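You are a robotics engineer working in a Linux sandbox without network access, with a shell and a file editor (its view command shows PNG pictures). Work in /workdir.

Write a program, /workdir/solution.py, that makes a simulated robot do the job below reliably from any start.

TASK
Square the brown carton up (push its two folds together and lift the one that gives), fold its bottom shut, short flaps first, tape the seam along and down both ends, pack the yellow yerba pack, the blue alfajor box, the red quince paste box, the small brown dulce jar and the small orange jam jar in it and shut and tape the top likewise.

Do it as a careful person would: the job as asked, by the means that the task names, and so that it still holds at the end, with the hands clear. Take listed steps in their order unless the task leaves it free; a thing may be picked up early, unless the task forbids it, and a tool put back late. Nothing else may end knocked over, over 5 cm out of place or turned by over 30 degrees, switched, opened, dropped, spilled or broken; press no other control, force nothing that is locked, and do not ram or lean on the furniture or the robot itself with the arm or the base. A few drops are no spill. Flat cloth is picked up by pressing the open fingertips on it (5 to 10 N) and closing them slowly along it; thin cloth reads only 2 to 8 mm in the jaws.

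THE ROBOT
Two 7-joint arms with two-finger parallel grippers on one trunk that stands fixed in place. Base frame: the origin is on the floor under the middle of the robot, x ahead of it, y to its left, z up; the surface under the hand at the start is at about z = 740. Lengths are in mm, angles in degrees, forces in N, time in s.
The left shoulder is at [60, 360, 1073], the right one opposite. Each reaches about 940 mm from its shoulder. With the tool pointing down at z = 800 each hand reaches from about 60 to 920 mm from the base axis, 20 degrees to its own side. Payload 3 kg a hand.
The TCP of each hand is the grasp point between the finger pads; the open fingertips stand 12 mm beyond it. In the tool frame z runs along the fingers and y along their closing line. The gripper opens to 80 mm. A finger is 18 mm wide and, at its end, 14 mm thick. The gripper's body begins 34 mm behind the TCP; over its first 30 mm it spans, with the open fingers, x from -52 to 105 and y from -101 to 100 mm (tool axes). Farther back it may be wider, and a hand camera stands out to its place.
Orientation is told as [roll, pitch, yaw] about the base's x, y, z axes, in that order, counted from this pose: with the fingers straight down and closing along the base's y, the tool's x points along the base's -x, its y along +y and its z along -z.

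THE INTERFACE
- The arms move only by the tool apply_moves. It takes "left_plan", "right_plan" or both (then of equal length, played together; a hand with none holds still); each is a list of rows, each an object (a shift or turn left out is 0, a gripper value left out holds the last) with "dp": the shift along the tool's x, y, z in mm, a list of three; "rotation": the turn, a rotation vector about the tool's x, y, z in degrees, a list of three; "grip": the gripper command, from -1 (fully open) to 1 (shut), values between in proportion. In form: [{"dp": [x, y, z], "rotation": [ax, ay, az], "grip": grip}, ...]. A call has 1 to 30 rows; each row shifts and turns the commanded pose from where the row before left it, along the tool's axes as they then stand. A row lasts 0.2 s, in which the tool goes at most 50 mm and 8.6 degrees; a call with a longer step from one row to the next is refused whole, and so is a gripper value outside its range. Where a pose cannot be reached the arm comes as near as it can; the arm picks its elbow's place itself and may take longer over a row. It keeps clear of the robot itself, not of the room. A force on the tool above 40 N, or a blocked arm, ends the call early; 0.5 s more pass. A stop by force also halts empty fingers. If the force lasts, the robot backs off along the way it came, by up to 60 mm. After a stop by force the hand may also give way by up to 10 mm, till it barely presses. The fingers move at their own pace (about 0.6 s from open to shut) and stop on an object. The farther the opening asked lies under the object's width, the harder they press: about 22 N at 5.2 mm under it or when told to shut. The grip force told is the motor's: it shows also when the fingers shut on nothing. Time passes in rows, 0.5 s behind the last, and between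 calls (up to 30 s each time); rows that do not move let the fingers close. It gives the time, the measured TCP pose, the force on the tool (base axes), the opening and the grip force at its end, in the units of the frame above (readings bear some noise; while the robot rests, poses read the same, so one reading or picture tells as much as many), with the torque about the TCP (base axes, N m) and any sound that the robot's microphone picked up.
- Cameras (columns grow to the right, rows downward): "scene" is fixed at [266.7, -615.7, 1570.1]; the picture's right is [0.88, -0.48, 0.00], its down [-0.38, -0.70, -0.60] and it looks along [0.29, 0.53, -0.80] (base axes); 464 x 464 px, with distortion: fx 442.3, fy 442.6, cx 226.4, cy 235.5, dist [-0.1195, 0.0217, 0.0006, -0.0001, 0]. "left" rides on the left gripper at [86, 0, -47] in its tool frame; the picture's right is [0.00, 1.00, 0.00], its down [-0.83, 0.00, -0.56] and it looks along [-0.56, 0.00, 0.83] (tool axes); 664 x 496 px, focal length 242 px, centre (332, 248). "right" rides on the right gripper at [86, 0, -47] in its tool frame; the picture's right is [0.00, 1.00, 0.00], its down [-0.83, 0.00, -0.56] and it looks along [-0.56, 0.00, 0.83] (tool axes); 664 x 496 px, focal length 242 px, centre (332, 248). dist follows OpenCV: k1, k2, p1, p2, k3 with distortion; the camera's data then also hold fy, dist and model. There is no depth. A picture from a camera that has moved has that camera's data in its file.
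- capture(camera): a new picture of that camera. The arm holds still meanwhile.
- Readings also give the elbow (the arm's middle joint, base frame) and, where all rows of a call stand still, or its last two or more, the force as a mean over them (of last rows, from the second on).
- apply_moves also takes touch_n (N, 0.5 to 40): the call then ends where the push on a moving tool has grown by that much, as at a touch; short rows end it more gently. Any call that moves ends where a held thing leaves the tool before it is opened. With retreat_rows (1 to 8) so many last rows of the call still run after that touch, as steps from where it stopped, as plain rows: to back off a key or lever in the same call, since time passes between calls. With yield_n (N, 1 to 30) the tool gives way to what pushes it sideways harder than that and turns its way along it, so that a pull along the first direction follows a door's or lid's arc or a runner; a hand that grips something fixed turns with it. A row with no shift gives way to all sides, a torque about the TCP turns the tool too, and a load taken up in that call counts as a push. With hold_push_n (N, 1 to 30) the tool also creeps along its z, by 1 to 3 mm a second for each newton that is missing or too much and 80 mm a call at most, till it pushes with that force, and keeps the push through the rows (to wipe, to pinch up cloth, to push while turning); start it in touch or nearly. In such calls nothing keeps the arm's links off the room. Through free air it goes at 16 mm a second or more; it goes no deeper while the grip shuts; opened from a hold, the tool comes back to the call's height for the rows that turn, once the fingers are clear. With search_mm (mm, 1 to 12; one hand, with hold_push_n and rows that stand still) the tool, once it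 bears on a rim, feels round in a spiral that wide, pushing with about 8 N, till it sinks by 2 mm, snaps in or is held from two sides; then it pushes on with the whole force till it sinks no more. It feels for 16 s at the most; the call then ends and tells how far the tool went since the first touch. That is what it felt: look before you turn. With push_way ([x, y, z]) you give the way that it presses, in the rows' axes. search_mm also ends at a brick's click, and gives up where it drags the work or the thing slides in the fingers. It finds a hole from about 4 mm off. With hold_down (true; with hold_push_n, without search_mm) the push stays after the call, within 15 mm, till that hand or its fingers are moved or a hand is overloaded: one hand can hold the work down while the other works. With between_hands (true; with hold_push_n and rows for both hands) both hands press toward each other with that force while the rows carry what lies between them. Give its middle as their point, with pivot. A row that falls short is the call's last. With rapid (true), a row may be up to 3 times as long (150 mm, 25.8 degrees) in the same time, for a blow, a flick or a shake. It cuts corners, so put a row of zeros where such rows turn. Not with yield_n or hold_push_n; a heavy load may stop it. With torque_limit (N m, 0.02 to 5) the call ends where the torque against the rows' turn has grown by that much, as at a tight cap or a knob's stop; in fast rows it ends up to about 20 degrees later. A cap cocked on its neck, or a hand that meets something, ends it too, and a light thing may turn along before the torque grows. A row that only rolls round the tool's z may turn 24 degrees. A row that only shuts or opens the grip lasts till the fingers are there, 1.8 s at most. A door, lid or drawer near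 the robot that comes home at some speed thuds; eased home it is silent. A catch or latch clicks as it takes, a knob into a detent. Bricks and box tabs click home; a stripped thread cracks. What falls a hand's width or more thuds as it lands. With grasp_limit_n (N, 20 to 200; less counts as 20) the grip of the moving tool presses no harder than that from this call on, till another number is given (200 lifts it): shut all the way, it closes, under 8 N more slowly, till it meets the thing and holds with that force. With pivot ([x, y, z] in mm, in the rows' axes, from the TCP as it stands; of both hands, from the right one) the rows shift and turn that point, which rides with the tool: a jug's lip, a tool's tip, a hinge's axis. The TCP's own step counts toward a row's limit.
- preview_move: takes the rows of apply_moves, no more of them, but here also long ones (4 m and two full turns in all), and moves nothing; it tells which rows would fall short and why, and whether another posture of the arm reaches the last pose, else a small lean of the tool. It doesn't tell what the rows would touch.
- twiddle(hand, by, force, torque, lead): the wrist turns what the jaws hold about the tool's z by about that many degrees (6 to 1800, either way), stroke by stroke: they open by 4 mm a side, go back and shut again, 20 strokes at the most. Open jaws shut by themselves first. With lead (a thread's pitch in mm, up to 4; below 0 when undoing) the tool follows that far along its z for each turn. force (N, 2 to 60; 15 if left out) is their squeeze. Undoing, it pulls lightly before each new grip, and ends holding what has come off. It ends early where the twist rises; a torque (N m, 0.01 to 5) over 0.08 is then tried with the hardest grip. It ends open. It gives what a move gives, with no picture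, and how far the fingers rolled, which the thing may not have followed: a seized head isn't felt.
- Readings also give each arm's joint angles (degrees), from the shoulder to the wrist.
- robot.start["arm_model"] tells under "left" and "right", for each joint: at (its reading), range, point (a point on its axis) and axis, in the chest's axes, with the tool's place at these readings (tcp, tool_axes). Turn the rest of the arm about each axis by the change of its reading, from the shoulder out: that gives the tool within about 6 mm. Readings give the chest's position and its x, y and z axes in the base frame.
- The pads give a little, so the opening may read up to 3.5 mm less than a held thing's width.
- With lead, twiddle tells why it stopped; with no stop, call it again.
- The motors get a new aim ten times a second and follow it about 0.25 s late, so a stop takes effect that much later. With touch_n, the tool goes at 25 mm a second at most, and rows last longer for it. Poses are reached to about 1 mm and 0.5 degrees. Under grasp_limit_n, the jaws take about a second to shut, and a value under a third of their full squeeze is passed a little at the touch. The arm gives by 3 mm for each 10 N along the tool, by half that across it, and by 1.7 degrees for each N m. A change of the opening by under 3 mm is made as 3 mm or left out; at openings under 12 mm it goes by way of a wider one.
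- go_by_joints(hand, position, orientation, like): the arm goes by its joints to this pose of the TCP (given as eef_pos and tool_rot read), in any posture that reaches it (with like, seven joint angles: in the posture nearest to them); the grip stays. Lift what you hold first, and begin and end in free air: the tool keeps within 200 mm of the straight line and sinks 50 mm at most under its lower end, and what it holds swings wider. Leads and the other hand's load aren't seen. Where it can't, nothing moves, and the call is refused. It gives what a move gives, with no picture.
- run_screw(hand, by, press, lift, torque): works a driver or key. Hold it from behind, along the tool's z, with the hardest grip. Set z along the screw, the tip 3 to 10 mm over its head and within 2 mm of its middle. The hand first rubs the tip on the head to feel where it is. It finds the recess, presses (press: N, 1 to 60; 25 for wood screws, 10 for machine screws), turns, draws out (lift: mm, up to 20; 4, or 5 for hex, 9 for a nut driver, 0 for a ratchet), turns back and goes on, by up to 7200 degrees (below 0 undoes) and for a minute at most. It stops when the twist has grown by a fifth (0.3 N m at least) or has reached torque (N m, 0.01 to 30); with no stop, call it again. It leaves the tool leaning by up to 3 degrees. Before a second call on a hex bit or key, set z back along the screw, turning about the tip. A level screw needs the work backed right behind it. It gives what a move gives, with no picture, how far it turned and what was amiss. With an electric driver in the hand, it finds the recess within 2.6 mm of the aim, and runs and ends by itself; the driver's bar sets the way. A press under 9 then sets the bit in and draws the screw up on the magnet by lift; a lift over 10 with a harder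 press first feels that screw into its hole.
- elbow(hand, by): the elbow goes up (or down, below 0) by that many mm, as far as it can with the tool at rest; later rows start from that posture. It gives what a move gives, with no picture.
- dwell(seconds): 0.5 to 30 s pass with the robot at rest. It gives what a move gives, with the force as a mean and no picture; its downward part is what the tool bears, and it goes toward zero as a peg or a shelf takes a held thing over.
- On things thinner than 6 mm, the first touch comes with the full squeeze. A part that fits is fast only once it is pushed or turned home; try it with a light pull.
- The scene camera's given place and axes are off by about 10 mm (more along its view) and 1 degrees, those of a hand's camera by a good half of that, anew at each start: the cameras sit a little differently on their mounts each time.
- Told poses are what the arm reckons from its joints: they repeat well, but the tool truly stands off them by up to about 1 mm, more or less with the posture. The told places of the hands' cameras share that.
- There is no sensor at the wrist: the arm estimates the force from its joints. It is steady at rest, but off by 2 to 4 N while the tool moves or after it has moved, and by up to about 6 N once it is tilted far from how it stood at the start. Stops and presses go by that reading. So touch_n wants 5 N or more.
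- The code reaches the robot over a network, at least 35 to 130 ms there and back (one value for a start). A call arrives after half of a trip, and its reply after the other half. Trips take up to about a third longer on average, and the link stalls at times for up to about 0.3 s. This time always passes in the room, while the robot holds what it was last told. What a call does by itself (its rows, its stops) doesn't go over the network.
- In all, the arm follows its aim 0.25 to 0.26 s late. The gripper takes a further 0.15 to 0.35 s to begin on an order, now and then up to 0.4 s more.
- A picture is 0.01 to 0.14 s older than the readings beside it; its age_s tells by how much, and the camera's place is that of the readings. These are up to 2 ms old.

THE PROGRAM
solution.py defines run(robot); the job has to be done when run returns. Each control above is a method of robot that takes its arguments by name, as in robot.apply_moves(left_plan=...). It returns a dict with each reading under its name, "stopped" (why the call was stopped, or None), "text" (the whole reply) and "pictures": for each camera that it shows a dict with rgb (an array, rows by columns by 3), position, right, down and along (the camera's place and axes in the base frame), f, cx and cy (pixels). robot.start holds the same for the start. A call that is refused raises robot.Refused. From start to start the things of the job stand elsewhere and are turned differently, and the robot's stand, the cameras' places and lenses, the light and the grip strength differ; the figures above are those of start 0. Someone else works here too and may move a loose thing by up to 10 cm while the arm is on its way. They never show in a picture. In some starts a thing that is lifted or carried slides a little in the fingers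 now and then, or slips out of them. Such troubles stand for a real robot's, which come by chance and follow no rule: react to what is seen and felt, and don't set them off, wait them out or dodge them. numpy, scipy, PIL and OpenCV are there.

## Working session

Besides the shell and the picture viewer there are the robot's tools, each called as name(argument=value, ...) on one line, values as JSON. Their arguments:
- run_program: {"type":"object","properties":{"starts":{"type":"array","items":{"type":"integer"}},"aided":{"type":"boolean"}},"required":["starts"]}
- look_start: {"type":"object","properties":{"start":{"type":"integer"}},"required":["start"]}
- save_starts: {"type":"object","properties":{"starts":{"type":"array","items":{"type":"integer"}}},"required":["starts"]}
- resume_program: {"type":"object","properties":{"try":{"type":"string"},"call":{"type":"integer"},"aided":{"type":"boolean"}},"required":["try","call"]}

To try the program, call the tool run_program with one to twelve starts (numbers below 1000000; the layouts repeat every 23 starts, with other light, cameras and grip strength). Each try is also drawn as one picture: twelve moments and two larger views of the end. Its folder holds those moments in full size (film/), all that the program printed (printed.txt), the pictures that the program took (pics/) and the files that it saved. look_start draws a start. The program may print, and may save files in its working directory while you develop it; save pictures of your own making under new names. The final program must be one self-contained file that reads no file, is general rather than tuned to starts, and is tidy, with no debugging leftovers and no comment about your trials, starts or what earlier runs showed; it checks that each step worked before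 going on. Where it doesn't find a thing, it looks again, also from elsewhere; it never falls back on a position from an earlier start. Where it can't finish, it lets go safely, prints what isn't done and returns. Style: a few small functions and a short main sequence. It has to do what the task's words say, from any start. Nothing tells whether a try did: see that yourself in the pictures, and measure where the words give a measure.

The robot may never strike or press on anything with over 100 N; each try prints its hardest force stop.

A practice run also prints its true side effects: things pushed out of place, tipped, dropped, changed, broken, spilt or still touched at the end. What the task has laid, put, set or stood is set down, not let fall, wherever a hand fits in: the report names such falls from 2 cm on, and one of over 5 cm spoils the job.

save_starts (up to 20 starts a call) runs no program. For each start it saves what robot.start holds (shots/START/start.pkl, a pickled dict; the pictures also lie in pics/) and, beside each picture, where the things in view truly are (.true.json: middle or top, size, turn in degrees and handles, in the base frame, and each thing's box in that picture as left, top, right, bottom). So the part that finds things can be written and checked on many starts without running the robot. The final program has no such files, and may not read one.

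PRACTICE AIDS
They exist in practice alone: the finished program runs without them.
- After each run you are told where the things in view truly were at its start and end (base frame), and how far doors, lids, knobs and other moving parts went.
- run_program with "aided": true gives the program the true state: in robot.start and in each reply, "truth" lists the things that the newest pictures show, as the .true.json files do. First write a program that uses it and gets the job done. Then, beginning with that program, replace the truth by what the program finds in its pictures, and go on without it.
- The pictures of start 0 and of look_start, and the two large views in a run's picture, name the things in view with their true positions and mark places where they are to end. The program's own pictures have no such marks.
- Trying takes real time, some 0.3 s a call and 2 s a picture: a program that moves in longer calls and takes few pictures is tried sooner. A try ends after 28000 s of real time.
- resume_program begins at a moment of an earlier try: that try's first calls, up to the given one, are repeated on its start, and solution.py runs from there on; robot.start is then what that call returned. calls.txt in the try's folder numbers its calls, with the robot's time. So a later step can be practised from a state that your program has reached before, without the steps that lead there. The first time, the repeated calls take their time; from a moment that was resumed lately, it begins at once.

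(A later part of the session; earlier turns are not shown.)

run_program(starts=[2001,2002,2003,2004,2005,2006,2007,2008,2009,2010,2011,2012])

```text
start 2001: the program ran to its end; ended at 981 s after 586 calls; force stops 0; side effects: none; picture: runs/102_start2001/film.png
truly, at the start (base frame, mm): brown carton middle [521.0, -183.0, 742.0], turned -124.0 degrees; yellow yerba pack middle [627.0, 173.0, 775.0], turned 76.0 degrees; brown carton inside top [484.0, -158.0, 823.0], turned -124.0 degrees; blue alfajor box middle [538.0, 196.0, 771.0], turned 76.0 degrees; red quince paste box middle [758.0, 140.0, 767.0], turned 76.0 degrees; small brown dulce jar middle [687.0, 104.0, 779.0], turned 76.0 degrees; small orange jam jar middle [712.0, 205.0, 779.0], turned 76.0 degrees; green parts tray middle [640.0, 170.0, 746.0], turned 76.0 degrees; carton leaflet middle [813.0, -251.0, 873.0], turned -93.0 degrees; brown carton left top flap middle [616.0, -198.0, 748.0], turned to 0.0 degrees (shut 90.0, open 0.0); brown carton front top flap middle [597.0, -233.0, 742.0], turned to 0.0 degrees (shut 90.0, open 0.0); brown carton back top flap middle [508.0, -366.0, 751.0], turned to 0.0 degrees (shut 90.0, open 0.0); brown carton left wall middle [543.0, -149.0, 748.0], turned to 2.0 degrees (shut 90.0, open 0.0); brown carton back wall middle [432.0, -316.0, 751.0], turned to 178.0 degrees (shut 90.0, open 0.0); brown carton left bottom flap middle [471.0, -101.0, 748.0], turned to 0.0 degrees (shut 90.0, open 0.0); red tape gun middle [507.0, -537.0, 769.0], turned -13.0 degrees
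truly, at the end (base frame, mm): brown carton middle [472.0, -104.0, 792.0], turned 35.0 degrees; brown carton right top flap middle [589.0, -124.0, 839.0], turned to 89.9 degrees (shut 90.0, open 0.0); brown carton left top flap middle [454.0, -215.0, 839.0], turned to 89.9 degrees (shut 90.0, open 0.0); brown carton front top flap middle [496.0, -138.0, 843.0], turned to 90.1 degrees (shut 90.0, open 0.0); brown carton right wall middle [622.0, -99.0, 792.0], turned to 87.6 degrees (shut 90.0, open 0.0); brown carton back top flap middle [548.0, -201.0, 843.0], turned to 90.1 degrees (shut 90.0, open 0.0); brown carton left wall middle [422.0, -239.0, 792.0], turned to 87.6 degrees (shut 90.0, open 0.0); brown carton back wall middle [571.0, -234.0, 792.0], turned to 92.4 degrees (shut 90.0, open 0.0); green parts tray middle [640.0, 170.0, 746.0], turned 76.0 degrees; red tape gun middle [511.0, -545.0, 769.0], turned -12.0 degrees; carton leaflet middle [813.0, -251.0, 873.0], turned -93.0 degrees
truly, parts that move: brown carton left top flap turns from 90 (shut) to 0 (open) degrees: 0 at the start, -0.7 to 98.9 on the way, 89.9 at the end; brown carton front top flap turns from 90 (shut) to 0 (open) degrees: 0 at the start, -64.8 to 90.2 on the way, 90.1 at the end; brown carton back top flap turns from 90 (shut) to 0 (open) degrees: 0 at the start, -66 to 90.1 on the way, 90.1 at the end; brown carton left wall turns from 90 (shut) to 0 (open) degrees: 2 at the start, 2 to 134.3 on the way, 87.6 at the end; brown carton back wall turns from 90 (shut) to 0 (open) degrees: 178 at the start, 45.7 to 178 on the way, 92.4 at the end; brown carton left bottom flap turns from 90 (shut) to 0 (open) degrees: 0 at the start, 0 to 164.7 on the way, 89.7 at the end; brown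 carton front bottom flap turns from 90 (shut) to 0 (open) degrees: 0 at the start, -0.2 to 90.3 on the way, 90 at the end; brown carton back bottom flap turns from 90 (shut) to 0 (open) degrees: 0 at the start, 0 to 90.2 on the way, 90 at the end
The carton is packed and taped.

start 2002: the program ran to its end; ended at 1168 s after 688 calls; force stops 0; side effects: none; picture: runs/102_start2002/film.png
truly, at the start (base frame, mm): yellow yerba pack middle [738.0, 192.0, 775.0], turned 65.0 degrees; brown carton inside top [706.0, -156.0, 823.0], turned -112.0 degrees; blue alfajor box middle [654.0, 231.0, 771.0], turned 65.0 degrees; red quince paste box middle [860.0, 136.0, 767.0], turned 65.0 degrees; small brown dulce jar middle [784.0, 114.0, 779.0], turned 65.0 degrees; small orange jam jar middle [828.0, 208.0, 779.0], turned 65.0 degrees; brown carton back bottom flap middle [603.0, -287.0, 751.0], turned to 0.0 degrees (shut 90.0, open 0.0); brown carton right bottom flap middle [592.0, -326.0, 745.0], turned to -0.0 degrees (shut 90.0, open 0.0); brown carton front bottom flap middle [663.0, -138.0, 742.0], turned to 0.0 degrees (shut 90.0, open 0.0); brown carton left bottom flap middle [681.0, -103.0, 748.0], turned to 0.0 degrees (shut 90.0, open 0.0); brown carton back wall middle [688.0, -321.0, 751.0], turned to 178.0 degrees (shut 90.0, open 0.0); green parts tray middle [749.0, 187.0, 746.0], turned 65.0 degrees; brown carton left wall middle [762.0, -135.0, 748.0], turned to 2.0 degrees (shut 90.0, open 0.0)
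truly, at the end (base frame, mm): brown carton middle [559.0, -102.0, 792.0], turned 22.0 degrees; brown carton left top flap middle [517.0, -206.0, 839.0], turned to 89.7 degrees (shut 90.0, open 0.0); brown carton right top flap middle [668.0, -148.0, 839.0], turned to 89.7 degrees (shut 90.0, open 0.0); brown carton back top flap middle [611.0, -214.0, 843.0], turned to 90.0 degrees (shut 90.0, open 0.0); brown carton front top flap middle [574.0, -140.0, 843.0], turned to 90.0 degrees (shut 90.0, open 0.0); brown carton left wall middle [479.0, -223.0, 792.0], turned to 87.7 degrees (shut 90.0, open 0.0); brown carton right wall middle [705.0, -131.0, 792.0], turned to 87.7 degrees (shut 90.0, open 0.0); brown carton back wall middle [626.0, -251.0, 792.0], turned to 92.3 degrees (shut 90.0, open 0.0); green parts tray middle [750.0, 187.0, 746.0], turned 65.0 degrees; red tape gun middle [686.0, -587.0, 769.0], turned 11.0 degrees
truly, parts that move: brown carton back bottom flap turns from 90 (shut) to 0 (open) degrees: 0 at the start, 0 to 90.2 on the way, 90 at the end; brown carton right bottom flap turns from 90 (shut) to 0 (open) degrees: -0 at the start, -0 to 164.6 on the way, 89.7 at the end; brown carton front bottom flap turns from 90 (shut) to 0 (open) degrees: 0 at the start, -0.4 to 90.3 on the way, 90 at the end; brown carton left bottom flap turns from 90 (shut) to 0 (open) degrees: 0 at the start, 0 to 164.1 on the way, 89.7 at the end; brown carton back wall turns from 90 (shut) to 0 (open) degrees: 178 at the start, 47.1 to 178 on the way, 92.3 at the end; brown carton left wall turns from 90 (shut) to 0 (open) degrees: 2 at the start, 2 to 132.9 on the way, 87.7 at the end; brown carton right wall turns from 90 (shut) to 0 (open) degrees: 2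 at the start, 2 to 90.4 on the way, 87.7 at the end; brown carton right top flap turns from 90 (shut) to 0 (open) degrees: -0 at the start, -1.5 to 89.7 on the way, 89.7 at the end
The carton is packed and taped.

start 2003: the program ran to its end; ended at 1031 s after 634 calls; force stops 0; side effects: none; picture: runs/102_start2003/film.png
truly, at the start (base frame, mm): brown carton middle [560.0, -235.0, 742.0], turned -90.0 degrees; yellow yerba pack middle [721.0, 64.0, 775.0], turned -112.0 degrees; brown carton inside top [515.0, -235.0, 823.0], turned -90.0 degrees; blue alfajor box middle [806.0, 29.0, 771.0], turned -112.0 degrees; red quince paste box middle [596.0, 115.0, 767.0], turned -112.0 degrees; small brown dulce jar middle [671.0, 140.0, 779.0], turned -112.0 degrees; small orange jam jar middle [632.0, 44.0, 779.0], turned -112.0 degrees; brown carton left bottom flap middle [473.0, -195.0, 748.0], turned to 0.0 degrees (shut 90.0, open 0.0); brown carton front bottom flap middle [469.0, -235.0, 742.0], turned to 0.0 degrees (shut 90.0, open 0.0); brown carton left wall middle [560.0, -195.0, 748.0], turned to 2.0 degrees (shut 90.0, open 0.0); brown carton back bottom flap middle [469.0, -395.0, 751.0], turned to 0.0 degrees (shut 90.0, open 0.0); brown carton back wall middle [560.0, -395.0, 751.0], turned to 178.0 degrees (shut 90.0, open 0.0); brown carton left top flap middle [647.0, -195.0, 748.0], turned to 0.0 degrees (shut 90.0, open 0.0); brown carton front top flap middle [651.0, -235.0, 742.0], turned to 0.0 degrees (shut 90.0, open 0.0); brown carton back top flap middle [651.0, -395.0, 751.0], turned to 0.0 degrees (shut 90.0, open 0.0); green parts tray middle [709.0, 69.0, 746.0], turned -112.0 degrees
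truly, at the end (base frame, mm): brown carton middle [523.0, -144.0, 792.0], turned 27.0 degrees; brown carton right top flap middle [636.0, -180.0, 839.0], turned to 89.7 degrees (shut 90.0, open 0.0); brown carton left top flap middle [490.0, -251.0, 839.0], turned to 89.7 degrees (shut 90.0, open 0.0); brown carton front top flap middle [542.0, -181.0, 843.0], turned to 90.0 degrees (shut 90.0, open 0.0); brown carton back top flap middle [585.0, -251.0, 843.0], turned to 90.0 degrees (shut 90.0, open 0.0); brown carton left wall middle [455.0, -271.0, 792.0], turned to 87.6 degrees (shut 90.0, open 0.0); brown carton right wall middle [672.0, -161.0, 792.0], turned to 87.6 degrees (shut 90.0, open 0.0); brown carton back wall middle [603.0, -287.0, 792.0], turned to 92.4 degrees (shut 90.0, open 0.0); green parts tray middle [709.0, 69.0, 746.0], turned -112.0 degrees; red tape gun middle [582.0, -636.0, 769.0], turned 1.0 degrees
truly, parts that move: brown carton left bottom flap turns from 90 (shut) to 0 (open) degrees: 0 at the start, 0 to 164.7 on the way, 89.7 at the end; brown carton front bottom flap turns from 90 (shut) to 0 (open) degrees: 0 at the start, -0.2 to 90.3 on the way, 90 at the end; brown carton left wall turns from 90 (shut) to 0 (open) degrees: 2 at the start, 2 to 134 on the way, 87.6 at the end; brown carton back bottom flap turns from 90 (shut) to 0 (open) degrees: 0 at the start, 0 to 90.2 on the way, 90 at the end; brown carton back wall turns from 90 (shut) to 0 (open) degrees: 178 at the start, 46 to 178 on the way, 92.4 at the end; brown carton left top flap turns from 90 (shut) to 0 (open) degrees: 0 at the start, 0 to 99.6 on the way, 89.7 at the end; brown carton front top flap turns from 90 (shut) to 0 (open) degrees: 0 at the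 start, -64.6 to 90 on the way, 90 at the end; brown carton back top flap turns from 90 (shut) to 0 (open) degrees: 0 at the start, -66.1 to 90 on the way, 90 at the end
The carton is packed and taped.

start 2004: the program ran to its end; ended at 1165 s after 719 calls; force stops 0; side effects: none; picture: runs/102_start2004/film.png
truly, at the start (base frame, mm): brown carton middle [610.0, -235.0, 742.0], turned -90.0 degrees; yellow yerba pack middle [567.0, 80.0, 775.0], turned 158.0 degrees; brown carton inside top [565.0, -235.0, 823.0], turned -90.0 degrees; blue alfajor box middle [533.0, -6.0, 771.0], turned 158.0 degrees; red quince paste box middle [618.0, 205.0, 767.0], turned 158.0 degrees; small brown dulce jar middle [643.0, 130.0, 779.0], turned 158.0 degrees; small orange jam jar middle [547.0, 169.0, 779.0], turned 158.0 degrees; green parts tray middle [572.0, 92.0, 746.0], turned 158.0 degrees; brown carton left bottom flap middle [523.0, -195.0, 748.0], turned to 0.0 degrees (shut 90.0, open 0.0); brown carton front bottom flap middle [519.0, -235.0, 742.0], turned to 0.0 degrees (shut 90.0, open 0.0); brown carton back bottom flap middle [519.0, -395.0, 751.0], turned to 0.0 degrees (shut 90.0, open 0.0); brown carton left wall middle [610.0, -195.0, 748.0], turned to 2.0 degrees (shut 90.0, open 0.0); brown carton back wall middle [610.0, -395.0, 751.0], turned to 178.0 degrees (shut 90.0, open 0.0); brown carton left top flap middle [697.0, -195.0, 748.0], turned to 0.0 degrees (shut 90.0, open 0.0); brown carton front top flap middle [701.0, -235.0, 742.0], turned to 0.0 degrees (shut 90.0, open 0.0); brown carton back top flap middle [701.0, -395.0, 751.0], turned to 0.0 degrees (shut 90.0, open 0.0)
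truly, at the end (base frame, mm): brown carton middle [489.0, -179.0, 792.0], turned 29.0 degrees; red tape gun middle [635.0, -632.0, 769.0], turned 1.0 degrees; green parts tray middle [572.0, 92.0, 746.0], turned 158.0 degrees; brown carton back top flap middle [555.0, -283.0, 843.0], turned to 90.0 degrees (shut 90.0, open 0.0); brown carton left top flap middle [461.0, -288.0, 839.0], turned to 89.8 degrees (shut 90.0, open 0.0); brown carton front top flap middle [509.0, -215.0, 843.0], turned to 90.1 degrees (shut 90.0, open 0.0); brown carton left wall middle [426.0, -309.0, 792.0], turned to 87.6 degrees (shut 90.0, open 0.0)
truly, parts that move: brown carton left bottom flap turns from 90 (shut) to 0 (open) degrees: 0 at the start, 0 to 164.9 on the way, 89.7 at the end; brown carton front bottom flap turns from 90 (shut) to 0 (open) degrees: 0 at the start, 0 to 90.3 on the way, 90 at the end; brown carton back bottom flap turns from 90 (shut) to 0 (open) degrees: 0 at the start, 0 to 90.2 on the way, 90 at the end; brown carton left wall turns from 90 (shut) to 0 (open) degrees: 2 at the start, 2 to 134 on the way, 87.6 at the end; brown carton back wall turns from 90 (shut) to 0 (open) degrees: 178 at the start, 46 to 178 on the way, 92.4 at the end; brown carton left top flap turns from 90 (shut) to 0 (open) degrees: 0 at the start, -0.9 to 99.1 on the way, 89.8 at the end; brown carton front top flap turns from 90 (shut) to 0 (open) degrees: 0 at the start, -65.3 to 90.1 on the way, 90.1 at the end; brown carton back top flap turns from 90 (shut) to 0 (open) degrees: 0 at the start, -66.5 to 90 on the way, 90 at the end
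Trying to tape the top: stopped in row 11 (right hand): the held thing left the tool; the commanded pose is now the measured one.
The carton is packed and taped.

start 2005: the program ran to its end; ended at 1217 s after 727 calls; force stops 1, the hardest at 40 N; side effects: none; picture: runs/102_start2005/film.png
truly, at the start (base frame, mm): brown carton middle [619.0, -287.0, 742.0], turned -66.0 degrees; yellow yerba pack middle [812.0, 95.0, 775.0], turned 155.0 degrees; brown carton inside top [578.0, -305.0, 823.0], turned -66.0 degrees; blue alfajor box middle [773.0, 12.0, 771.0], turned 155.0 degrees; red quince paste box middle [869.0, 218.0, 767.0], turned 155.0 degrees; small brown dulce jar middle [891.0, 141.0, 779.0], turned 155.0 degrees; small orange jam jar middle [796.0, 185.0, 779.0], turned 155.0 degrees; brown carton left bottom flap middle [523.0, -286.0, 748.0], turned to 0.0 degrees (shut 90.0, open 0.0); brown carton front bottom flap middle [535.0, -324.0, 742.0], turned to 0.0 degrees (shut 90.0, open 0.0); brown carton left wall middle [603.0, -251.0, 748.0], turned to 2.0 degrees (shut 90.0, open 0.0); brown carton left top flap middle [683.0, -216.0, 748.0], turned to 0.0 degrees (shut 90.0, open 0.0); brown carton back bottom flap middle [599.0, -470.0, 751.0], turned to 0.0 degrees (shut 90.0, open 0.0); brown carton front top flap middle [703.0, -251.0, 742.0], turned to 0.0 degrees (shut 90.0, open 0.0); brown carton back wall middle [683.0, -434.0, 751.0], turned to 178.0 degrees (shut 90.0, open 0.0); green parts tray middle [817.0, 107.0, 746.0], turned 155.0 degrees; brown carton back top flap middle [767.0, -397.0, 751.0], turned to 0.0 degrees (shut 90.0, open 0.0)
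truly, at the end (base frame, mm): brown carton middle [560.0, -103.0, 792.0], turned 22.0 degrees; brown carton right top flap middle [670.0, -149.0, 839.0], turned to 89.8 degrees (shut 90.0, open 0.0); brown carton left top flap middle [518.0, -206.0, 839.0], turned to 89.8 degrees (shut 90.0, open 0.0); brown carton front top flap middle [575.0, -140.0, 843.0], turned to 90.1 degrees (shut 90.0, open 0.0); brown carton back top flap middle [612.0, -214.0, 843.0], turned to 90.1 degrees (shut 90.0, open 0.0); brown carton right wall middle [707.0, -132.0, 792.0], turned to 87.6 degrees (shut 90.0, open 0.0); brown carton left wall middle [481.0, -223.0, 792.0], turned to 87.6 degrees (shut 90.0, open 0.0); brown carton back wall middle [627.0, -252.0, 792.0], turned to 92.4 degrees (shut 90.0, open 0.0); green parts tray middle [818.0, 107.0, 746.0], turned 155.0 degrees; red tape gun middle [735.0, -639.0, 769.0], turned 24.0 degrees
truly, parts that move: brown carton left bottom flap turns from 90 (shut) to 0 (open) degrees: 0 at the start, 0 to 164.7 on the way, 89.7 at the end; brown carton front bottom flap turns from 90 (shut) to 0 (open) degrees: 0 at the start, -0.2 to 90.3 on the way, 90 at the end; brown carton left wall turns from 90 (shut) to 0 (open) degrees: 2 at the start, 2 to 134.2 on the way, 87.6 at the end; brown carton left top flap turns from 90 (shut) to 0 (open) degrees: 0 at the start, 0 to 98.7 on the way, 89.8 at the end; brown carton back bottom flap turns from 90 (shut) to 0 (open) degrees: 0 at the start, 0 to 90.2 on the way, 90 at the end; brown carton front top flap turns from 90 (shut) to 0 (open) degrees: 0 at the start, -65.1 to 90.1 on the way, 90.1 at the end; brown carton back wall turns from 90 (shut) to 0 (open) degrees: 178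 at the start, 45.8 to 178 on the way, 92.4 at the end; brown carton back top flap turns from 90 (shut) to 0 (open) degrees: 0 at the start, -66.3 to 90.1 on the way, 90.1 at the end
Trying to pack the alfajor box: stopped in row 11 (left hand): the force on the tool passed its limit at 40 N (the readings are from after the stop); the commanded pose is now the measured one.
The carton is packed and taped.

start 2006: the program ran to its end; ended at 1101 s after 631 calls; force stops 0; side effects: none; picture: runs/102_start2006/film.png
truly, at the start (base frame, mm): brown carton middle [598.0, -124.0, 742.0], turned -78.0 degrees; yellow yerba pack middle [677.0, 216.0, 775.0], turned -106.0 degrees; brown carton inside top [555.0, -134.0, 823.0], turned -78.0 degrees; blue alfajor box middle [766.0, 191.0, 771.0], turned -106.0 degrees; red quince paste box middle [547.0, 252.0, 767.0], turned -106.0 degrees; small brown dulce jar middle [619.0, 286.0, 779.0], turned -106.0 degrees; small orange jam jar middle [591.0, 186.0, 779.0], turned -106.0 degrees; green parts tray middle [664.0, 219.0, 746.0], turned -106.0 degrees; brown carton front bottom flap middle [509.0, -143.0, 742.0], turned to 0.0 degrees (shut 90.0, open 0.0); brown carton left bottom flap middle [505.0, -103.0, 748.0], turned to 0.0 degrees (shut 90.0, open 0.0); brown carton back bottom flap middle [542.0, -300.0, 751.0], turned to 0.0 degrees (shut 90.0, open 0.0); brown carton left wall middle [590.0, -85.0, 748.0], turned to 2.0 degrees (shut 90.0, open 0.0); brown carton back wall middle [632.0, -281.0, 751.0], turned to 178.0 degrees (shut 90.0, open 0.0); brown carton front top flap middle [688.0, -105.0, 742.0], turned to 0.0 degrees (shut 90.0, open 0.0); brown carton left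 top flap middle [676.0, -67.0, 748.0], turned to 0.0 degrees (shut 90.0, open 0.0); brown carton back top flap middle [721.0, -262.0, 751.0], turned to 0.0 degrees (shut 90.0, open 0.0)
truly, at the end (base frame, mm): brown carton middle [532.0, -119.0, 792.0], turned 27.0 degrees; brown carton right top flap middle [644.0, -155.0, 839.0], turned to 89.7 degrees (shut 90.0, open 0.0); brown carton left top flap middle [498.0, -225.0, 839.0], turned to 89.7 degrees (shut 90.0, open 0.0); brown carton front top flap middle [550.0, -155.0, 843.0], turned to 90.0 degrees (shut 90.0, open 0.0); brown carton back top flap middle [593.0, -225.0, 843.0], turned to 90.0 degrees (shut 90.0, open 0.0); brown carton left wall middle [462.0, -245.0, 792.0], turned to 87.6 degrees (shut 90.0, open 0.0); brown carton right wall middle [680.0, -136.0, 792.0], turned to 87.6 degrees (shut 90.0, open 0.0); brown carton back wall middle [611.0, -262.0, 792.0], turned to 92.4 degrees (shut 90.0, open 0.0); green parts tray middle [664.0, 219.0, 746.0], turned -106.0 degrees; red tape gun middle [669.0, -531.0, 769.0], turned -1.0 degrees
truly, parts that move: brown carton front bottom flap turns from 90 (shut) to 0 (open) degrees: 0 at the start, 0 to 90.3 on the way, 90 at the end; brown carton left bottom flap turns from 90 (shut) to 0 (open) degrees: 0 at the start, 0 to 165.2 on the way, 89.7 at the end; brown carton back bottom flap turns from 90 (shut) to 0 (open) degrees: 0 at the start, 0 to 90.3 on the way, 90 at the end; brown carton left wall turns from 90 (shut) to 0 (open) degrees: 2 at the start, 2 to 134.1 on the way, 87.6 at the end; brown carton back wall turns from 90 (shut) to 0 (open) degrees: 178 at the start, 45.9 to 178 on the way, 92.4 at the end; brown carton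 front top flap turns from 90 (shut) to 0 (open) degrees: 0 at the start, -65 to 90.1 on the way, 90 at the end; brown carton left top flap turns from 90 (shut) to 0 (open) degrees: 0 at the start, -0.8 to 99.5 on the way, 89.7 at the end; brown carton back top flap turns from 90 (shut) to 0 (open) degrees: 0 at the start, -66.1 to 90 on the way, 90 at the end
The carton is packed and taped.

start 2007: the program ran to its end; ended at 1049 s after 616 calls; force stops 0; side effects: none; picture: runs/102_start2007/film.png
truly, at the start (base frame, mm): brown carton middle [606.0, -113.0, 742.0], turned -103.0 degrees; yellow yerba pack middle [654.0, 174.0, 775.0], turned 95.0 degrees; brown carton inside top [563.0, -103.0, 823.0], turned -103.0 degrees; blue alfajor box middle [562.0, 166.0, 771.0], turned 95.0 degrees; red quince paste box middle [789.0, 186.0, 767.0], turned 95.0 degrees; small brown dulce jar middle [733.0, 129.0, 779.0], turned 95.0 degrees; small orange jam jar middle [724.0, 232.0, 779.0], turned 95.0 degrees; brown carton back wall middle [570.0, -269.0, 751.0], turned to 178.0 degrees (shut 90.0, open 0.0); brown carton left wall middle [616.0, -74.0, 748.0], turned to 2.0 degrees (shut 90.0, open 0.0); brown carton front top flap middle [695.0, -134.0, 742.0], turned to 0.0 degrees (shut 90.0, open 0.0); brown carton back top flap middle [659.0, -290.0, 751.0], turned to 0.0 degrees (shut 90.0, open 0.0); brown carton left top flap middle [701.0, -94.0, 748.0], turned to 0.0 degrees (shut 90.0, open 0.0); brown carton front bottom flap middle [518.0, -93.0, 742.0], turned to 0.0 degrees (shut 90.0, open 0.0); brown carton back bottom flap middle [481.0, -248.0, 751.0], turned to 0.0 degrees (shut 90.0, open 0.0); brown carton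 left bottom flap middle [530.0, -55.0, 748.0], turned to 0.0 degrees (shut 90.0, open 0.0); green parts tray middle [667.0, 175.0, 746.0], turned 95.0 degrees
truly, at the end (base frame, mm): brown carton middle [483.0, -71.0, 792.0], turned 36.0 degrees; brown carton right top flap middle [601.0, -87.0, 839.0], turned to 89.8 degrees (shut 90.0, open 0.0); brown carton left top flap middle [468.0, -181.0, 839.0], turned to 89.8 degrees (shut 90.0, open 0.0); brown carton front top flap middle [507.0, -103.0, 843.0], turned to 90.1 degrees (shut 90.0, open 0.0); brown carton right wall middle [632.0, -62.0, 792.0], turned to 87.6 degrees (shut 90.0, open 0.0); brown carton left wall middle [436.0, -207.0, 792.0], turned to 87.6 degrees (shut 90.0, open 0.0); brown carton back top flap middle [561.0, -166.0, 843.0], turned to 90.1 degrees (shut 90.0, open 0.0); brown carton back wall middle [585.0, -198.0, 792.0], turned to 92.4 degrees (shut 90.0, open 0.0); green parts tray middle [667.0, 175.0, 746.0], turned 95.0 degrees; red tape gun middle [592.0, -530.0, 769.0], turned 15.0 degrees; carton leaflet middle [959.0, -42.0, 873.0], turned -87.0 degrees
truly, parts that move: brown carton back wall turns from 90 (shut) to 0 (open) degrees: 178 at the start, 46.2 to 178 on the way, 92.4 at the end; brown carton left wall turns from 90 (shut) to 0 (open) degrees: 2 at the start, 2 to 133.8 on the way, 87.6 at the end; brown carton front top flap turns from 90 (shut) to 0 (open) degrees: 0 at the start, -64.8 to 90.1 on the way, 90.1 at the end; brown carton back top flap turns from 90 (shut) to 0 (open) degrees: 0 at the start, -66.5 to 90.1 on the way, 90.1 at the end; brown carton left top flap turns from 90 (shut) to 0 (open) degrees: 0 at the start, -0.8 to 98.7 on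 the way, 89.8 at the end; brown carton front bottom flap turns from 90 (shut) to 0 (open) degrees: 0 at the start, 0 to 90.3 on the way, 90 at the end; brown carton back bottom flap turns from 90 (shut) to 0 (open) degrees: 0 at the start, 0 to 90.3 on the way, 90 at the end; brown carton left bottom flap turns from 90 (shut) to 0 (open) degrees: 0 at the start, 0 to 164.7 on the way, 89.7 at the end
The carton is packed and taped.

start 2008: the program ran to its end; ended at 1091 s after 682 calls; force stops 0; side effects: none; picture: runs/102_start2008/film.png
truly, at the start (base frame, mm): brown carton middle [621.0, -280.0, 742.0], turned -86.0 degrees; yellow yerba pack middle [667.0, 82.0, 775.0], turned -128.0 degrees; brown carton inside top [577.0, -284.0, 823.0], turned -86.0 degrees; blue alfajor box middle [739.0, 25.0, 771.0], turned -128.0 degrees; red quince paste box middle [561.0, 166.0, 767.0], turned -128.0 degrees; small brown dulce jar middle [640.0, 169.0, 779.0], turned -128.0 degrees; small orange jam jar middle [576.0, 88.0, 779.0], turned -128.0 degrees; brown carton left bottom flap middle [531.0, -247.0, 748.0], turned to 0.0 degrees (shut 90.0, open 0.0); brown carton front bottom flap middle [530.0, -287.0, 742.0], turned to 0.0 degrees (shut 90.0, open 0.0); brown carton left wall middle [618.0, -240.0, 748.0], turned to 2.0 degrees (shut 90.0, open 0.0); green parts tray middle [656.0, 90.0, 746.0], turned -128.0 degrees; brown carton back bottom flap middle [542.0, -447.0, 751.0], turned to 0.0 degrees (shut 90.0, open 0.0); brown carton left top flap middle [705.0, -234.0, 748.0], turned to 0.0 degrees (shut 90.0, open 0.0); brown carton back wall middle [633.0, -440.0, 751.0], turned to 178.0 degrees (shut 90.0, open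 0.0); brown carton front top flap middle [712.0, -273.0, 742.0], turned to 0.0 degrees (shut 90.0, open 0.0); brown carton back top flap middle [725.0, -433.0, 751.0], turned to 0.0 degrees (shut 90.0, open 0.0)
truly, at the end (base frame, mm): brown carton middle [524.0, -124.0, 792.0], turned 28.0 degrees; brown carton left top flap middle [493.0, -232.0, 839.0], turned to 89.8 degrees (shut 90.0, open 0.0); brown carton right top flap middle [637.0, -158.0, 839.0], turned to 89.8 degrees (shut 90.0, open 0.0); brown carton back top flap middle [587.0, -230.0, 843.0], turned to 90.1 degrees (shut 90.0, open 0.0); brown carton front top flap middle [543.0, -160.0, 843.0], turned to 90.1 degrees (shut 90.0, open 0.0); brown carton left wall middle [457.0, -252.0, 792.0], turned to 87.6 degrees (shut 90.0, open 0.0); brown carton right wall middle [673.0, -138.0, 792.0], turned to 87.6 degrees (shut 90.0, open 0.0); green parts tray middle [656.0, 90.0, 746.0], turned -128.0 degrees; brown carton back wall middle [606.0, -266.0, 792.0], turned to 92.4 degrees (shut 90.0, open 0.0); red tape gun middle [672.0, -661.0, 769.0], turned 23.0 degrees
truly, parts that move: brown carton left bottom flap turns from 90 (shut) to 0 (open) degrees: 0 at the start, 0 to 164.8 on the way, 89.7 at the end; brown carton front bottom flap turns from 90 (shut) to 0 (open) degrees: 0 at the start, -0.2 to 90.2 on the way, 90 at the end; brown carton left wall turns from 90 (shut) to 0 (open) degrees: 2 at the start, 2 to 134.2 on the way, 87.6 at the end; brown carton back bottom flap turns from 90 (shut) to 0 (open) degrees: 0 at the start, 0 to 90.1 on the way, 90 at the end; brown carton left top flap turns from 90 (shut) to 0 (open) degrees: 0 at the start, 0 to 97.5 on the way, 89.8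 at the end; brown carton back wall turns from 90 (shut) to 0 (open) degrees: 178 at the start, 45.8 to 178 on the way, 92.4 at the end; brown carton front top flap turns from 90 (shut) to 0 (open) degrees: 0 at the start, -65.4 to 90.1 on the way, 90.1 at the end; brown carton back top flap turns from 90 (shut) to 0 (open) degrees: 0 at the start, -66.9 to 90.1 on the way, 90.1 at the end
Trying to pack the jam jar: stopped in row 5 (left hand): the held thing left the tool; the commanded pose is now the measured one.
The carton is packed and taped.

start 2009: the program ran to its end; ended at 1006 s after 609 calls; force stops 0; side effects: none; picture: runs/102_start2009/film.png
truly, at the start (base frame, mm): brown carton middle [495.0, -171.0, 742.0], turned -89.0 degrees; yellow yerba pack middle [616.0, 177.0, 775.0], turned 124.0 degrees; brown carton inside top [450.0, -172.0, 823.0], turned -89.0 degrees; blue alfajor box middle [540.0, 125.0, 771.0], turned 124.0 degrees; red quince paste box middle [728.0, 252.0, 767.0], turned 124.0 degrees; small brown dulce jar middle [707.0, 175.0, 779.0], turned 124.0 degrees; small orange jam jar middle [650.0, 262.0, 779.0], turned 124.0 degrees; brown carton back wall middle [497.0, -331.0, 751.0], turned to 178.0 degrees (shut 90.0, open 0.0); brown carton back bottom flap middle [405.0, -332.0, 751.0], turned to 0.0 degrees (shut 90.0, open 0.0); brown carton left wall middle [494.0, -131.0, 748.0], turned to 2.0 degrees (shut 90.0, open 0.0); brown carton front bottom flap middle [403.0, -172.0, 742.0], turned to 0.0 degrees (shut 90.0, open 0.0); brown carton back top flap middle [588.0, -330.0, 751.0], turned to 0.0 degrees (shut 90.0, open 0.0); brown carton left bottom flap middle [407.0, -132.0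, 748.0], turned to 0.0 degrees (shut 90.0, open 0.0); brown carton front top flap middle [586.0, -170.0, 742.0], turned to 0.0 degrees (shut 90.0, open 0.0); brown carton left top flap middle [582.0, -130.0, 748.0], turned to 0.0 degrees (shut 90.0, open 0.0); green parts tray middle [627.0, 184.0, 746.0], turned 124.0 degrees
truly, at the end (base frame, mm): brown carton middle [487.0, -85.0, 792.0], turned 35.0 degrees; brown carton right top flap middle [604.0, -105.0, 839.0], turned to 89.8 degrees (shut 90.0, open 0.0); brown carton left top flap middle [469.0, -196.0, 839.0], turned to 89.8 degrees (shut 90.0, open 0.0); brown carton front top flap middle [510.0, -118.0, 843.0], turned to 90.1 degrees (shut 90.0, open 0.0); brown carton back top flap middle [563.0, -182.0, 843.0], turned to 90.0 degrees (shut 90.0, open 0.0); brown carton right wall middle [636.0, -80.0, 792.0], turned to 87.6 degrees (shut 90.0, open 0.0); brown carton left wall middle [437.0, -220.0, 792.0], turned to 87.6 degrees (shut 90.0, open 0.0); brown carton back wall middle [586.0, -215.0, 792.0], turned to 92.4 degrees (shut 90.0, open 0.0); green parts tray middle [627.0, 184.0, 746.0], turned 124.0 degrees; red tape gun middle [582.0, -531.0, 769.0], turned 7.0 degrees
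truly, parts that move: brown carton back wall turns from 90 (shut) to 0 (open) degrees: 178 at the start, 45.7 to 178 on the way, 92.4 at the end; brown carton back bottom flap turns from 90 (shut) to 0 (open) degrees: 0 at the start, 0 to 90.2 on the way, 90 at the end; brown carton left wall turns from 90 (shut) to 0 (open) degrees: 2 at the start, 2 to 134.3 on the way, 87.6 at the end; brown carton front bottom flap turns from 90 (shut) to 0 (open) degrees: 0 at the start, 0 to 90.3 on the way, 90 at the end; brown carton back top flap turns from 90 (shut) to 0 (open) degrees: 0 at the start, -67 to 90 on the way, 90 at the end; brown carton left bottom flap turns from 90 (shut) to 0 (open) degrees: 0 at the start, 0 to 164.9 on the way, 89.7 at the end; brown carton front top flap turns from 90 (shut) to 0 (open) degrees: 0 at the start, -64.9 to 90.1 on the way, 90.1 at the end; brown carton left top flap turns from 90 (shut) to 0 (open) degrees: 0 at the start, -0.9 to 99.8 on the way, 89.8 at the end
The carton is packed and taped.

start 2010: the program ran to its end; ended at 1051 s after 657 calls; force stops 0; side effects: none; picture: runs/102_start2010/film.png
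truly, at the start (base frame, mm): yellow yerba pack middle [558.0, 169.0, 775.0], turned 101.0 degrees; brown carton inside top [370.0, -174.0, 823.0], turned -80.0 degrees; blue alfajor box middle [468.0, 151.0, 771.0], turned 101.0 degrees; red quince paste box middle [690.0, 196.0, 767.0], turned 101.0 degrees; small brown dulce jar middle [642.0, 133.0, 779.0], turned 101.0 degrees; small orange jam jar middle [621.0, 235.0, 779.0], turned 101.0 degrees; carton leaflet middle [721.0, -227.0, 873.0], turned -84.0 degrees; brown carton back top flap middle [532.0, -306.0, 751.0], turned to 0.0 degrees (shut 90.0, open 0.0); brown carton front top flap middle [503.0, -149.0, 742.0], turned to 0.0 degrees (shut 90.0, open 0.0); brown carton left top flap middle [492.0, -110.0, 748.0], turned to 0.0 degrees (shut 90.0, open 0.0); brown carton back wall middle [443.0, -323.0, 751.0], turned to 178.0 degrees (shut 90.0, open 0.0); green parts tray middle [571.0, 172.0, 746.0], turned 101.0 degrees; brown carton left wall middle [406.0, -126.0, 748.0], turned to 2.0 degrees (shut 90.0, open 0.0); brown carton back bottom flap middle [353.0, -339.0, 751.0], turned to 0.0 degrees (shut 90.0, open 0.0); brown carton front bottom flap middle [324.0, -182.0, 742.0], turned to 0.0 degrees (shut 90.0, open 0.0); brown carton left bottom flap middle [320.0, -142.0, 748.0], turned to 0.0 degrees (shut 90.0, open 0.0)
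truly, at the end (base frame, mm): brown carton middle [387.0, -77.0, 792.0], turned 49.0 degrees; brown carton right top flap middle [505.0, -66.0, 839.0], turned to 90.0 degrees (shut 90.0, open 0.0); brown carton left top flap middle [398.0, -188.0, 839.0], turned to 90.0 degrees (shut 90.0, open 0.0); brown carton right wall middle [531.0, -35.0, 792.0], turned to 87.6 degrees (shut 90.0, open 0.0); brown carton left wall middle [372.0, -220.0, 792.0], turned to 87.6 degrees (shut 90.0, open 0.0); brown carton front top flap middle [418.0, -103.0, 843.0], turned to 90.3 degrees (shut 90.0, open 0.0); brown carton back top flap middle [485.0, -151.0, 843.0], turned to 90.2 degrees (shut 90.0, open 0.0); green parts tray middle [571.0, 172.0, 746.0], turned 101.0 degrees; brown carton back wall middle [516.0, -178.0, 792.0], turned to 92.4 degrees (shut 90.0, open 0.0); red tape gun middle [426.0, -577.0, 769.0], turned 16.0 degrees; carton leaflet middle [721.0, -227.0, 873.0], turned -84.0 degrees
truly, parts that move: brown carton back top flap turns from 90 (shut) to 0 (open) degrees: 0 at the start, -66.7 to 90.2 on the way, 90.2 at the end; brown carton front top flap turns from 90 (shut) to 0 (open) degrees: 0 at the start, -65.1 to 90.3 on the way, 90.3 at the end; brown carton left top flap turns from 90 (shut) to 0 (open) degrees: 0 at the start, -1.3 to 100.3 on the way, 90 at the end; brown carton back wall turns from 90 (shut) to 0 (open) degrees: 178 at the start, 45.7 to 178 on the way, 92.4 at the end; brown carton left wall turns from 90 (shut) to 0 (open) degrees: 2 at the start, 2 to 134.3 on the way, 87.6 at the end; brown carton back bottom flap turns from 90 (shut) to 0 (open) degrees: 0 at the start, 0 to 90.3 on the way, 90 at the end; brown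 carton front bottom flap turns from 90 (shut) to 0 (open) degrees: 0 at the start, -0.1 to 90.3 on the way, 90 at the end; brown carton left bottom flap turns from 90 (shut) to 0 (open) degrees: 0 at the start, 0 to 164.7 on the way, 89.7 at the end
Trying to pack the dulce jar: stopped in row 6 (left hand): the held thing left the tool; the commanded pose is now the measured one.
The carton is packed and taped.

start 2011: the program ran to its end; ended at 1033 s after 619 calls; force stops 0; side effects: none; picture: runs/102_start2011/film.png
truly, at the start (base frame, mm): brown carton middle [499.0, -237.0, 742.0], turned -63.0 degrees; yellow yerba pack middle [655.0, 80.0, 775.0], turned 169.0 degrees; brown carton inside top [460.0, -257.0, 823.0], turned -63.0 degrees; blue alfajor box middle [637.0, -10.0, 771.0], turned 169.0 degrees; red quince paste box middle [680.0, 213.0, 767.0], turned 169.0 degrees; small brown dulce jar middle [720.0, 144.0, 779.0], turned 169.0 degrees; small orange jam jar middle [618.0, 164.0, 779.0], turned 169.0 degrees; green parts tray middle [657.0, 93.0, 746.0], turned 169.0 degrees; brown carton front bottom flap middle [418.0, -278.0, 742.0], turned to 0.0 degrees (shut 90.0, open 0.0); brown carton back bottom flap middle [491.0, -421.0, 751.0], turned to 0.0 degrees (shut 90.0, open 0.0); brown carton left bottom flap middle [403.0, -241.0, 748.0], turned to 0.0 degrees (shut 90.0, open 0.0); brown carton back wall middle [572.0, -379.0, 751.0], turned to 178.0 degrees (shut 90.0, open 0.0); brown carton left wall middle [481.0, -201.0, 748.0], turned to 2.0 degrees (shut 90.0, open 0.0); brown carton front top flap middle [581.0, -195.0, 742.0], turned to 0.0 degrees (shut 90.0, open 0.0); brown carton left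 top flap middle [559.0, -161.0, 748.0], turned to 0.0 degrees (shut 90.0, open 0.0); brown carton back top flap middle [653.0, -337.0, 751.0], turned to 0.0 degrees (shut 90.0, open 0.0)
truly, at the end (base frame, mm): brown carton middle [482.0, -174.0, 792.0], turned 35.0 degrees; brown carton right top flap middle [599.0, -194.0, 839.0], turned to 89.7 degrees (shut 90.0, open 0.0); brown carton left top flap middle [463.0, -284.0, 839.0], turned to 89.7 degrees (shut 90.0, open 0.0); brown carton front top flap middle [505.0, -207.0, 843.0], turned to 90.0 degrees (shut 90.0, open 0.0); brown carton back top flap middle [557.0, -271.0, 843.0], turned to 90.0 degrees (shut 90.0, open 0.0); brown carton left wall middle [431.0, -309.0, 792.0], turned to 87.6 degrees (shut 90.0, open 0.0); brown carton right wall middle [631.0, -170.0, 792.0], turned to 87.6 degrees (shut 90.0, open 0.0); brown carton back wall middle [580.0, -305.0, 792.0], turned to 92.4 degrees (shut 90.0, open 0.0); green parts tray middle [657.0, 93.0, 746.0], turned 169.0 degrees; red tape gun middle [578.0, -658.0, 769.0], turned 10.0 degrees
truly, parts that move: brown carton front bottom flap turns from 90 (shut) to 0 (open) degrees: 0 at the start, -0.1 to 90.3 on the way, 90 at the end; brown carton back bottom flap turns from 90 (shut) to 0 (open) degrees: 0 at the start, 0 to 90.2 on the way, 90 at the end; brown carton left bottom flap turns from 90 (shut) to 0 (open) degrees: 0 at the start, 0 to 164.6 on the way, 89.7 at the end; brown carton back wall turns from 90 (shut) to 0 (open) degrees: 178 at the start, 45.5 to 178 on the way, 92.4 at the end; brown carton left wall turns from 90 (shut) to 0 (open) degrees: 2 at the start, 2 to 134.5 on the way, 87.6 at the end; brown carton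 front top flap turns from 90 (shut) to 0 (open) degrees: 0 at the start, -64 to 90 on the way, 90 at the end; brown carton left top flap turns from 90 (shut) to 0 (open) degrees: 0 at the start, -1.2 to 99.8 on the way, 89.7 at the end; brown carton back top flap turns from 90 (shut) to 0 (open) degrees: 0 at the start, -67.1 to 90 on the way, 90 at the end
The carton is packed and taped.

start 2012: the program ran to its end; ended at 985 s after 599 calls; force stops 0; side effects: none; picture: runs/102_start2012/film.png
truly, at the start (base frame, mm): brown carton middle [736.0, -260.0, 742.0], turned -91.0 degrees; yellow yerba pack middle [755.0, 106.0, 775.0], turned -8.0 degrees; brown carton inside top [692.0, -259.0, 823.0], turned -91.0 degrees; blue alfajor box middle [767.0, 197.0, 771.0], turned -8.0 degrees; red quince paste box middle [737.0, -28.0, 767.0], turned -8.0 degrees; small brown dulce jar middle [693.0, 38.0, 779.0], turned -8.0 degrees; small orange jam jar middle [796.0, 25.0, 779.0], turned -8.0 degrees; brown carton front bottom flap middle [645.0, -258.0, 742.0], turned to 0.0 degrees (shut 90.0, open 0.0); brown carton left bottom flap middle [650.0, -218.0, 748.0], turned to 0.0 degrees (shut 90.0, open 0.0); brown carton back bottom flap middle [641.0, -417.0, 751.0], turned to 0.0 degrees (shut 90.0, open 0.0); brown carton left wall middle [737.0, -220.0, 748.0], turned to 2.0 degrees (shut 90.0, open 0.0); brown carton back wall middle [732.0, -420.0, 751.0], turned to 178.0 degrees (shut 90.0, open 0.0); green parts tray middle [753.0, 93.0, 746.0], turned -8.0 degrees; brown carton left top flap middle [825.0, -222.0, 748.0], turned to 0.0 degrees (shut 90.0, open 0.0); brown carton front top flap middle [828.0, -262.0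, 742.0], turned to 0.0 degrees (shut 90.0, open 0.0); brown carton back top flap middle [823.0, -422.0, 751.0], turned to 0.0 degrees (shut 90.0, open 0.0)
truly, at the end (base frame, mm): brown carton middle [513.0, -142.0, 792.0], turned 29.0 degrees; brown carton left top flap middle [484.0, -250.0, 839.0], turned to 89.8 degrees (shut 90.0, open 0.0); brown carton right top flap middle [627.0, -174.0, 839.0], turned to 89.8 degrees (shut 90.0, open 0.0); brown carton back top flap middle [578.0, -246.0, 843.0], turned to 90.0 degrees (shut 90.0, open 0.0); brown carton front top flap middle [533.0, -178.0, 843.0], turned to 90.1 degrees (shut 90.0, open 0.0); brown carton left wall middle [449.0, -272.0, 792.0], turned to 87.6 degrees (shut 90.0, open 0.0); brown carton right wall middle [662.0, -153.0, 792.0], turned to 87.6 degrees (shut 90.0, open 0.0); brown carton back wall middle [598.0, -282.0, 792.0], turned to 92.4 degrees (shut 90.0, open 0.0); green parts tray middle [753.0, 93.0, 746.0], turned -8.0 degrees; red tape gun middle [656.0, -668.0, 769.0], turned -8.0 degrees
truly, parts that move: brown carton front bottom flap turns from 90 (shut) to 0 (open) degrees: 0 at the start, -0.2 to 90.3 on the way, 90 at the end; brown carton left bottom flap turns from 90 (shut) to 0 (open) degrees: 0 at the start, 0 to 165 on the way, 89.7 at the end; brown carton back bottom flap turns from 90 (shut) to 0 (open) degrees: 0 at the start, 0 to 90.2 on the way, 90 at the end; brown carton left wall turns from 90 (shut) to 0 (open) degrees: 2 at the start, 2 to 134.7 on the way, 87.6 at the end; brown carton back wall turns from 90 (shut) to 0 (open) degrees: 178 at the start, 45.3 to 178 on the way, 92.4 at the end; brown carton left top flap turns from 90 (shut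) to 0 (open) degrees: 0 at the start, 0 to 98.8 on the way, 89.8 at the end; brown carton front top flap turns from 90 (shut) to 0 (open) degrees: 0 at the start, -64.5 to 90.1 on the way, 90.1 at the end; brown carton back top flap turns from 90 (shut) to 0 (open) degrees: 0 at the start, -67.3 to 90 on the way, 90 at the end
The carton is packed and taped.
```

View /workdir/runs/102_start2004/film.png

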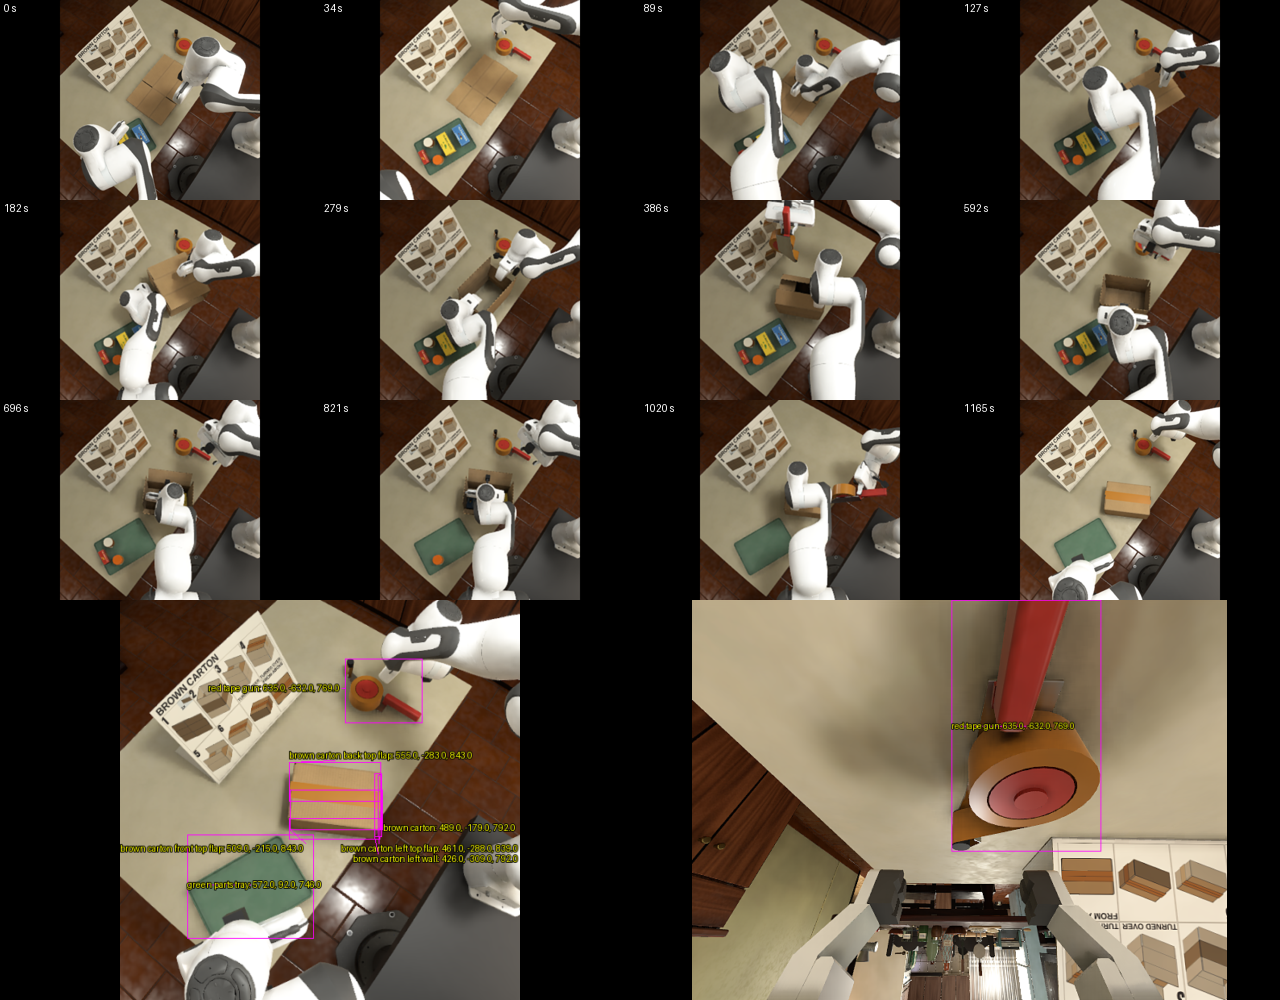

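View /workdir/runs/102_start2005/film.png

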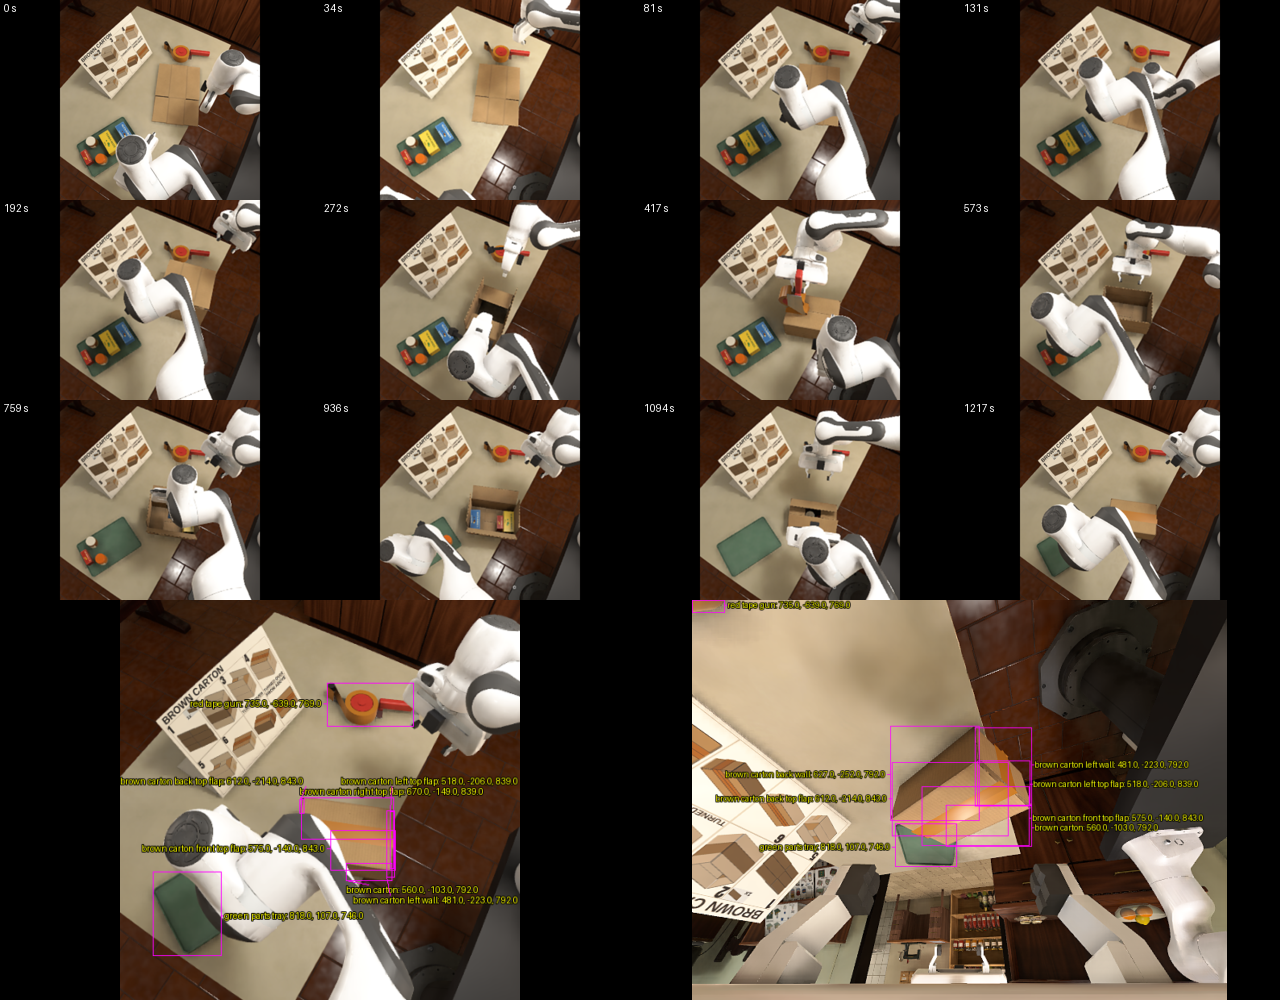

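```bash
cd /workdir/runs; ls 102_start2005 102_start2005/film; ls 102_start2005/pics | wc -l; head -5 102_start2005/calls.txt; grep -n -i "stop" 102_start2005/calls.txt | head -40
```

```text
102_start2005:
calls.txt
film
film.png
pics
printed.txt
solution.py

102_start2005/film:
00_0s.png
01_34s.png
02_81s.png
03_131s.png
04_192s.png
05_272s.png
06_417s.png
07_573s.png
08_759s.png
09_936s.png
10_1094s.png
11_1217s.png
210
1 1.3 s apply_moves
2 2.5 s go_by_joints
3 3.7 s go_by_joints
4 5.0 s go_by_joints
5 6.5 s go_by_joints
```

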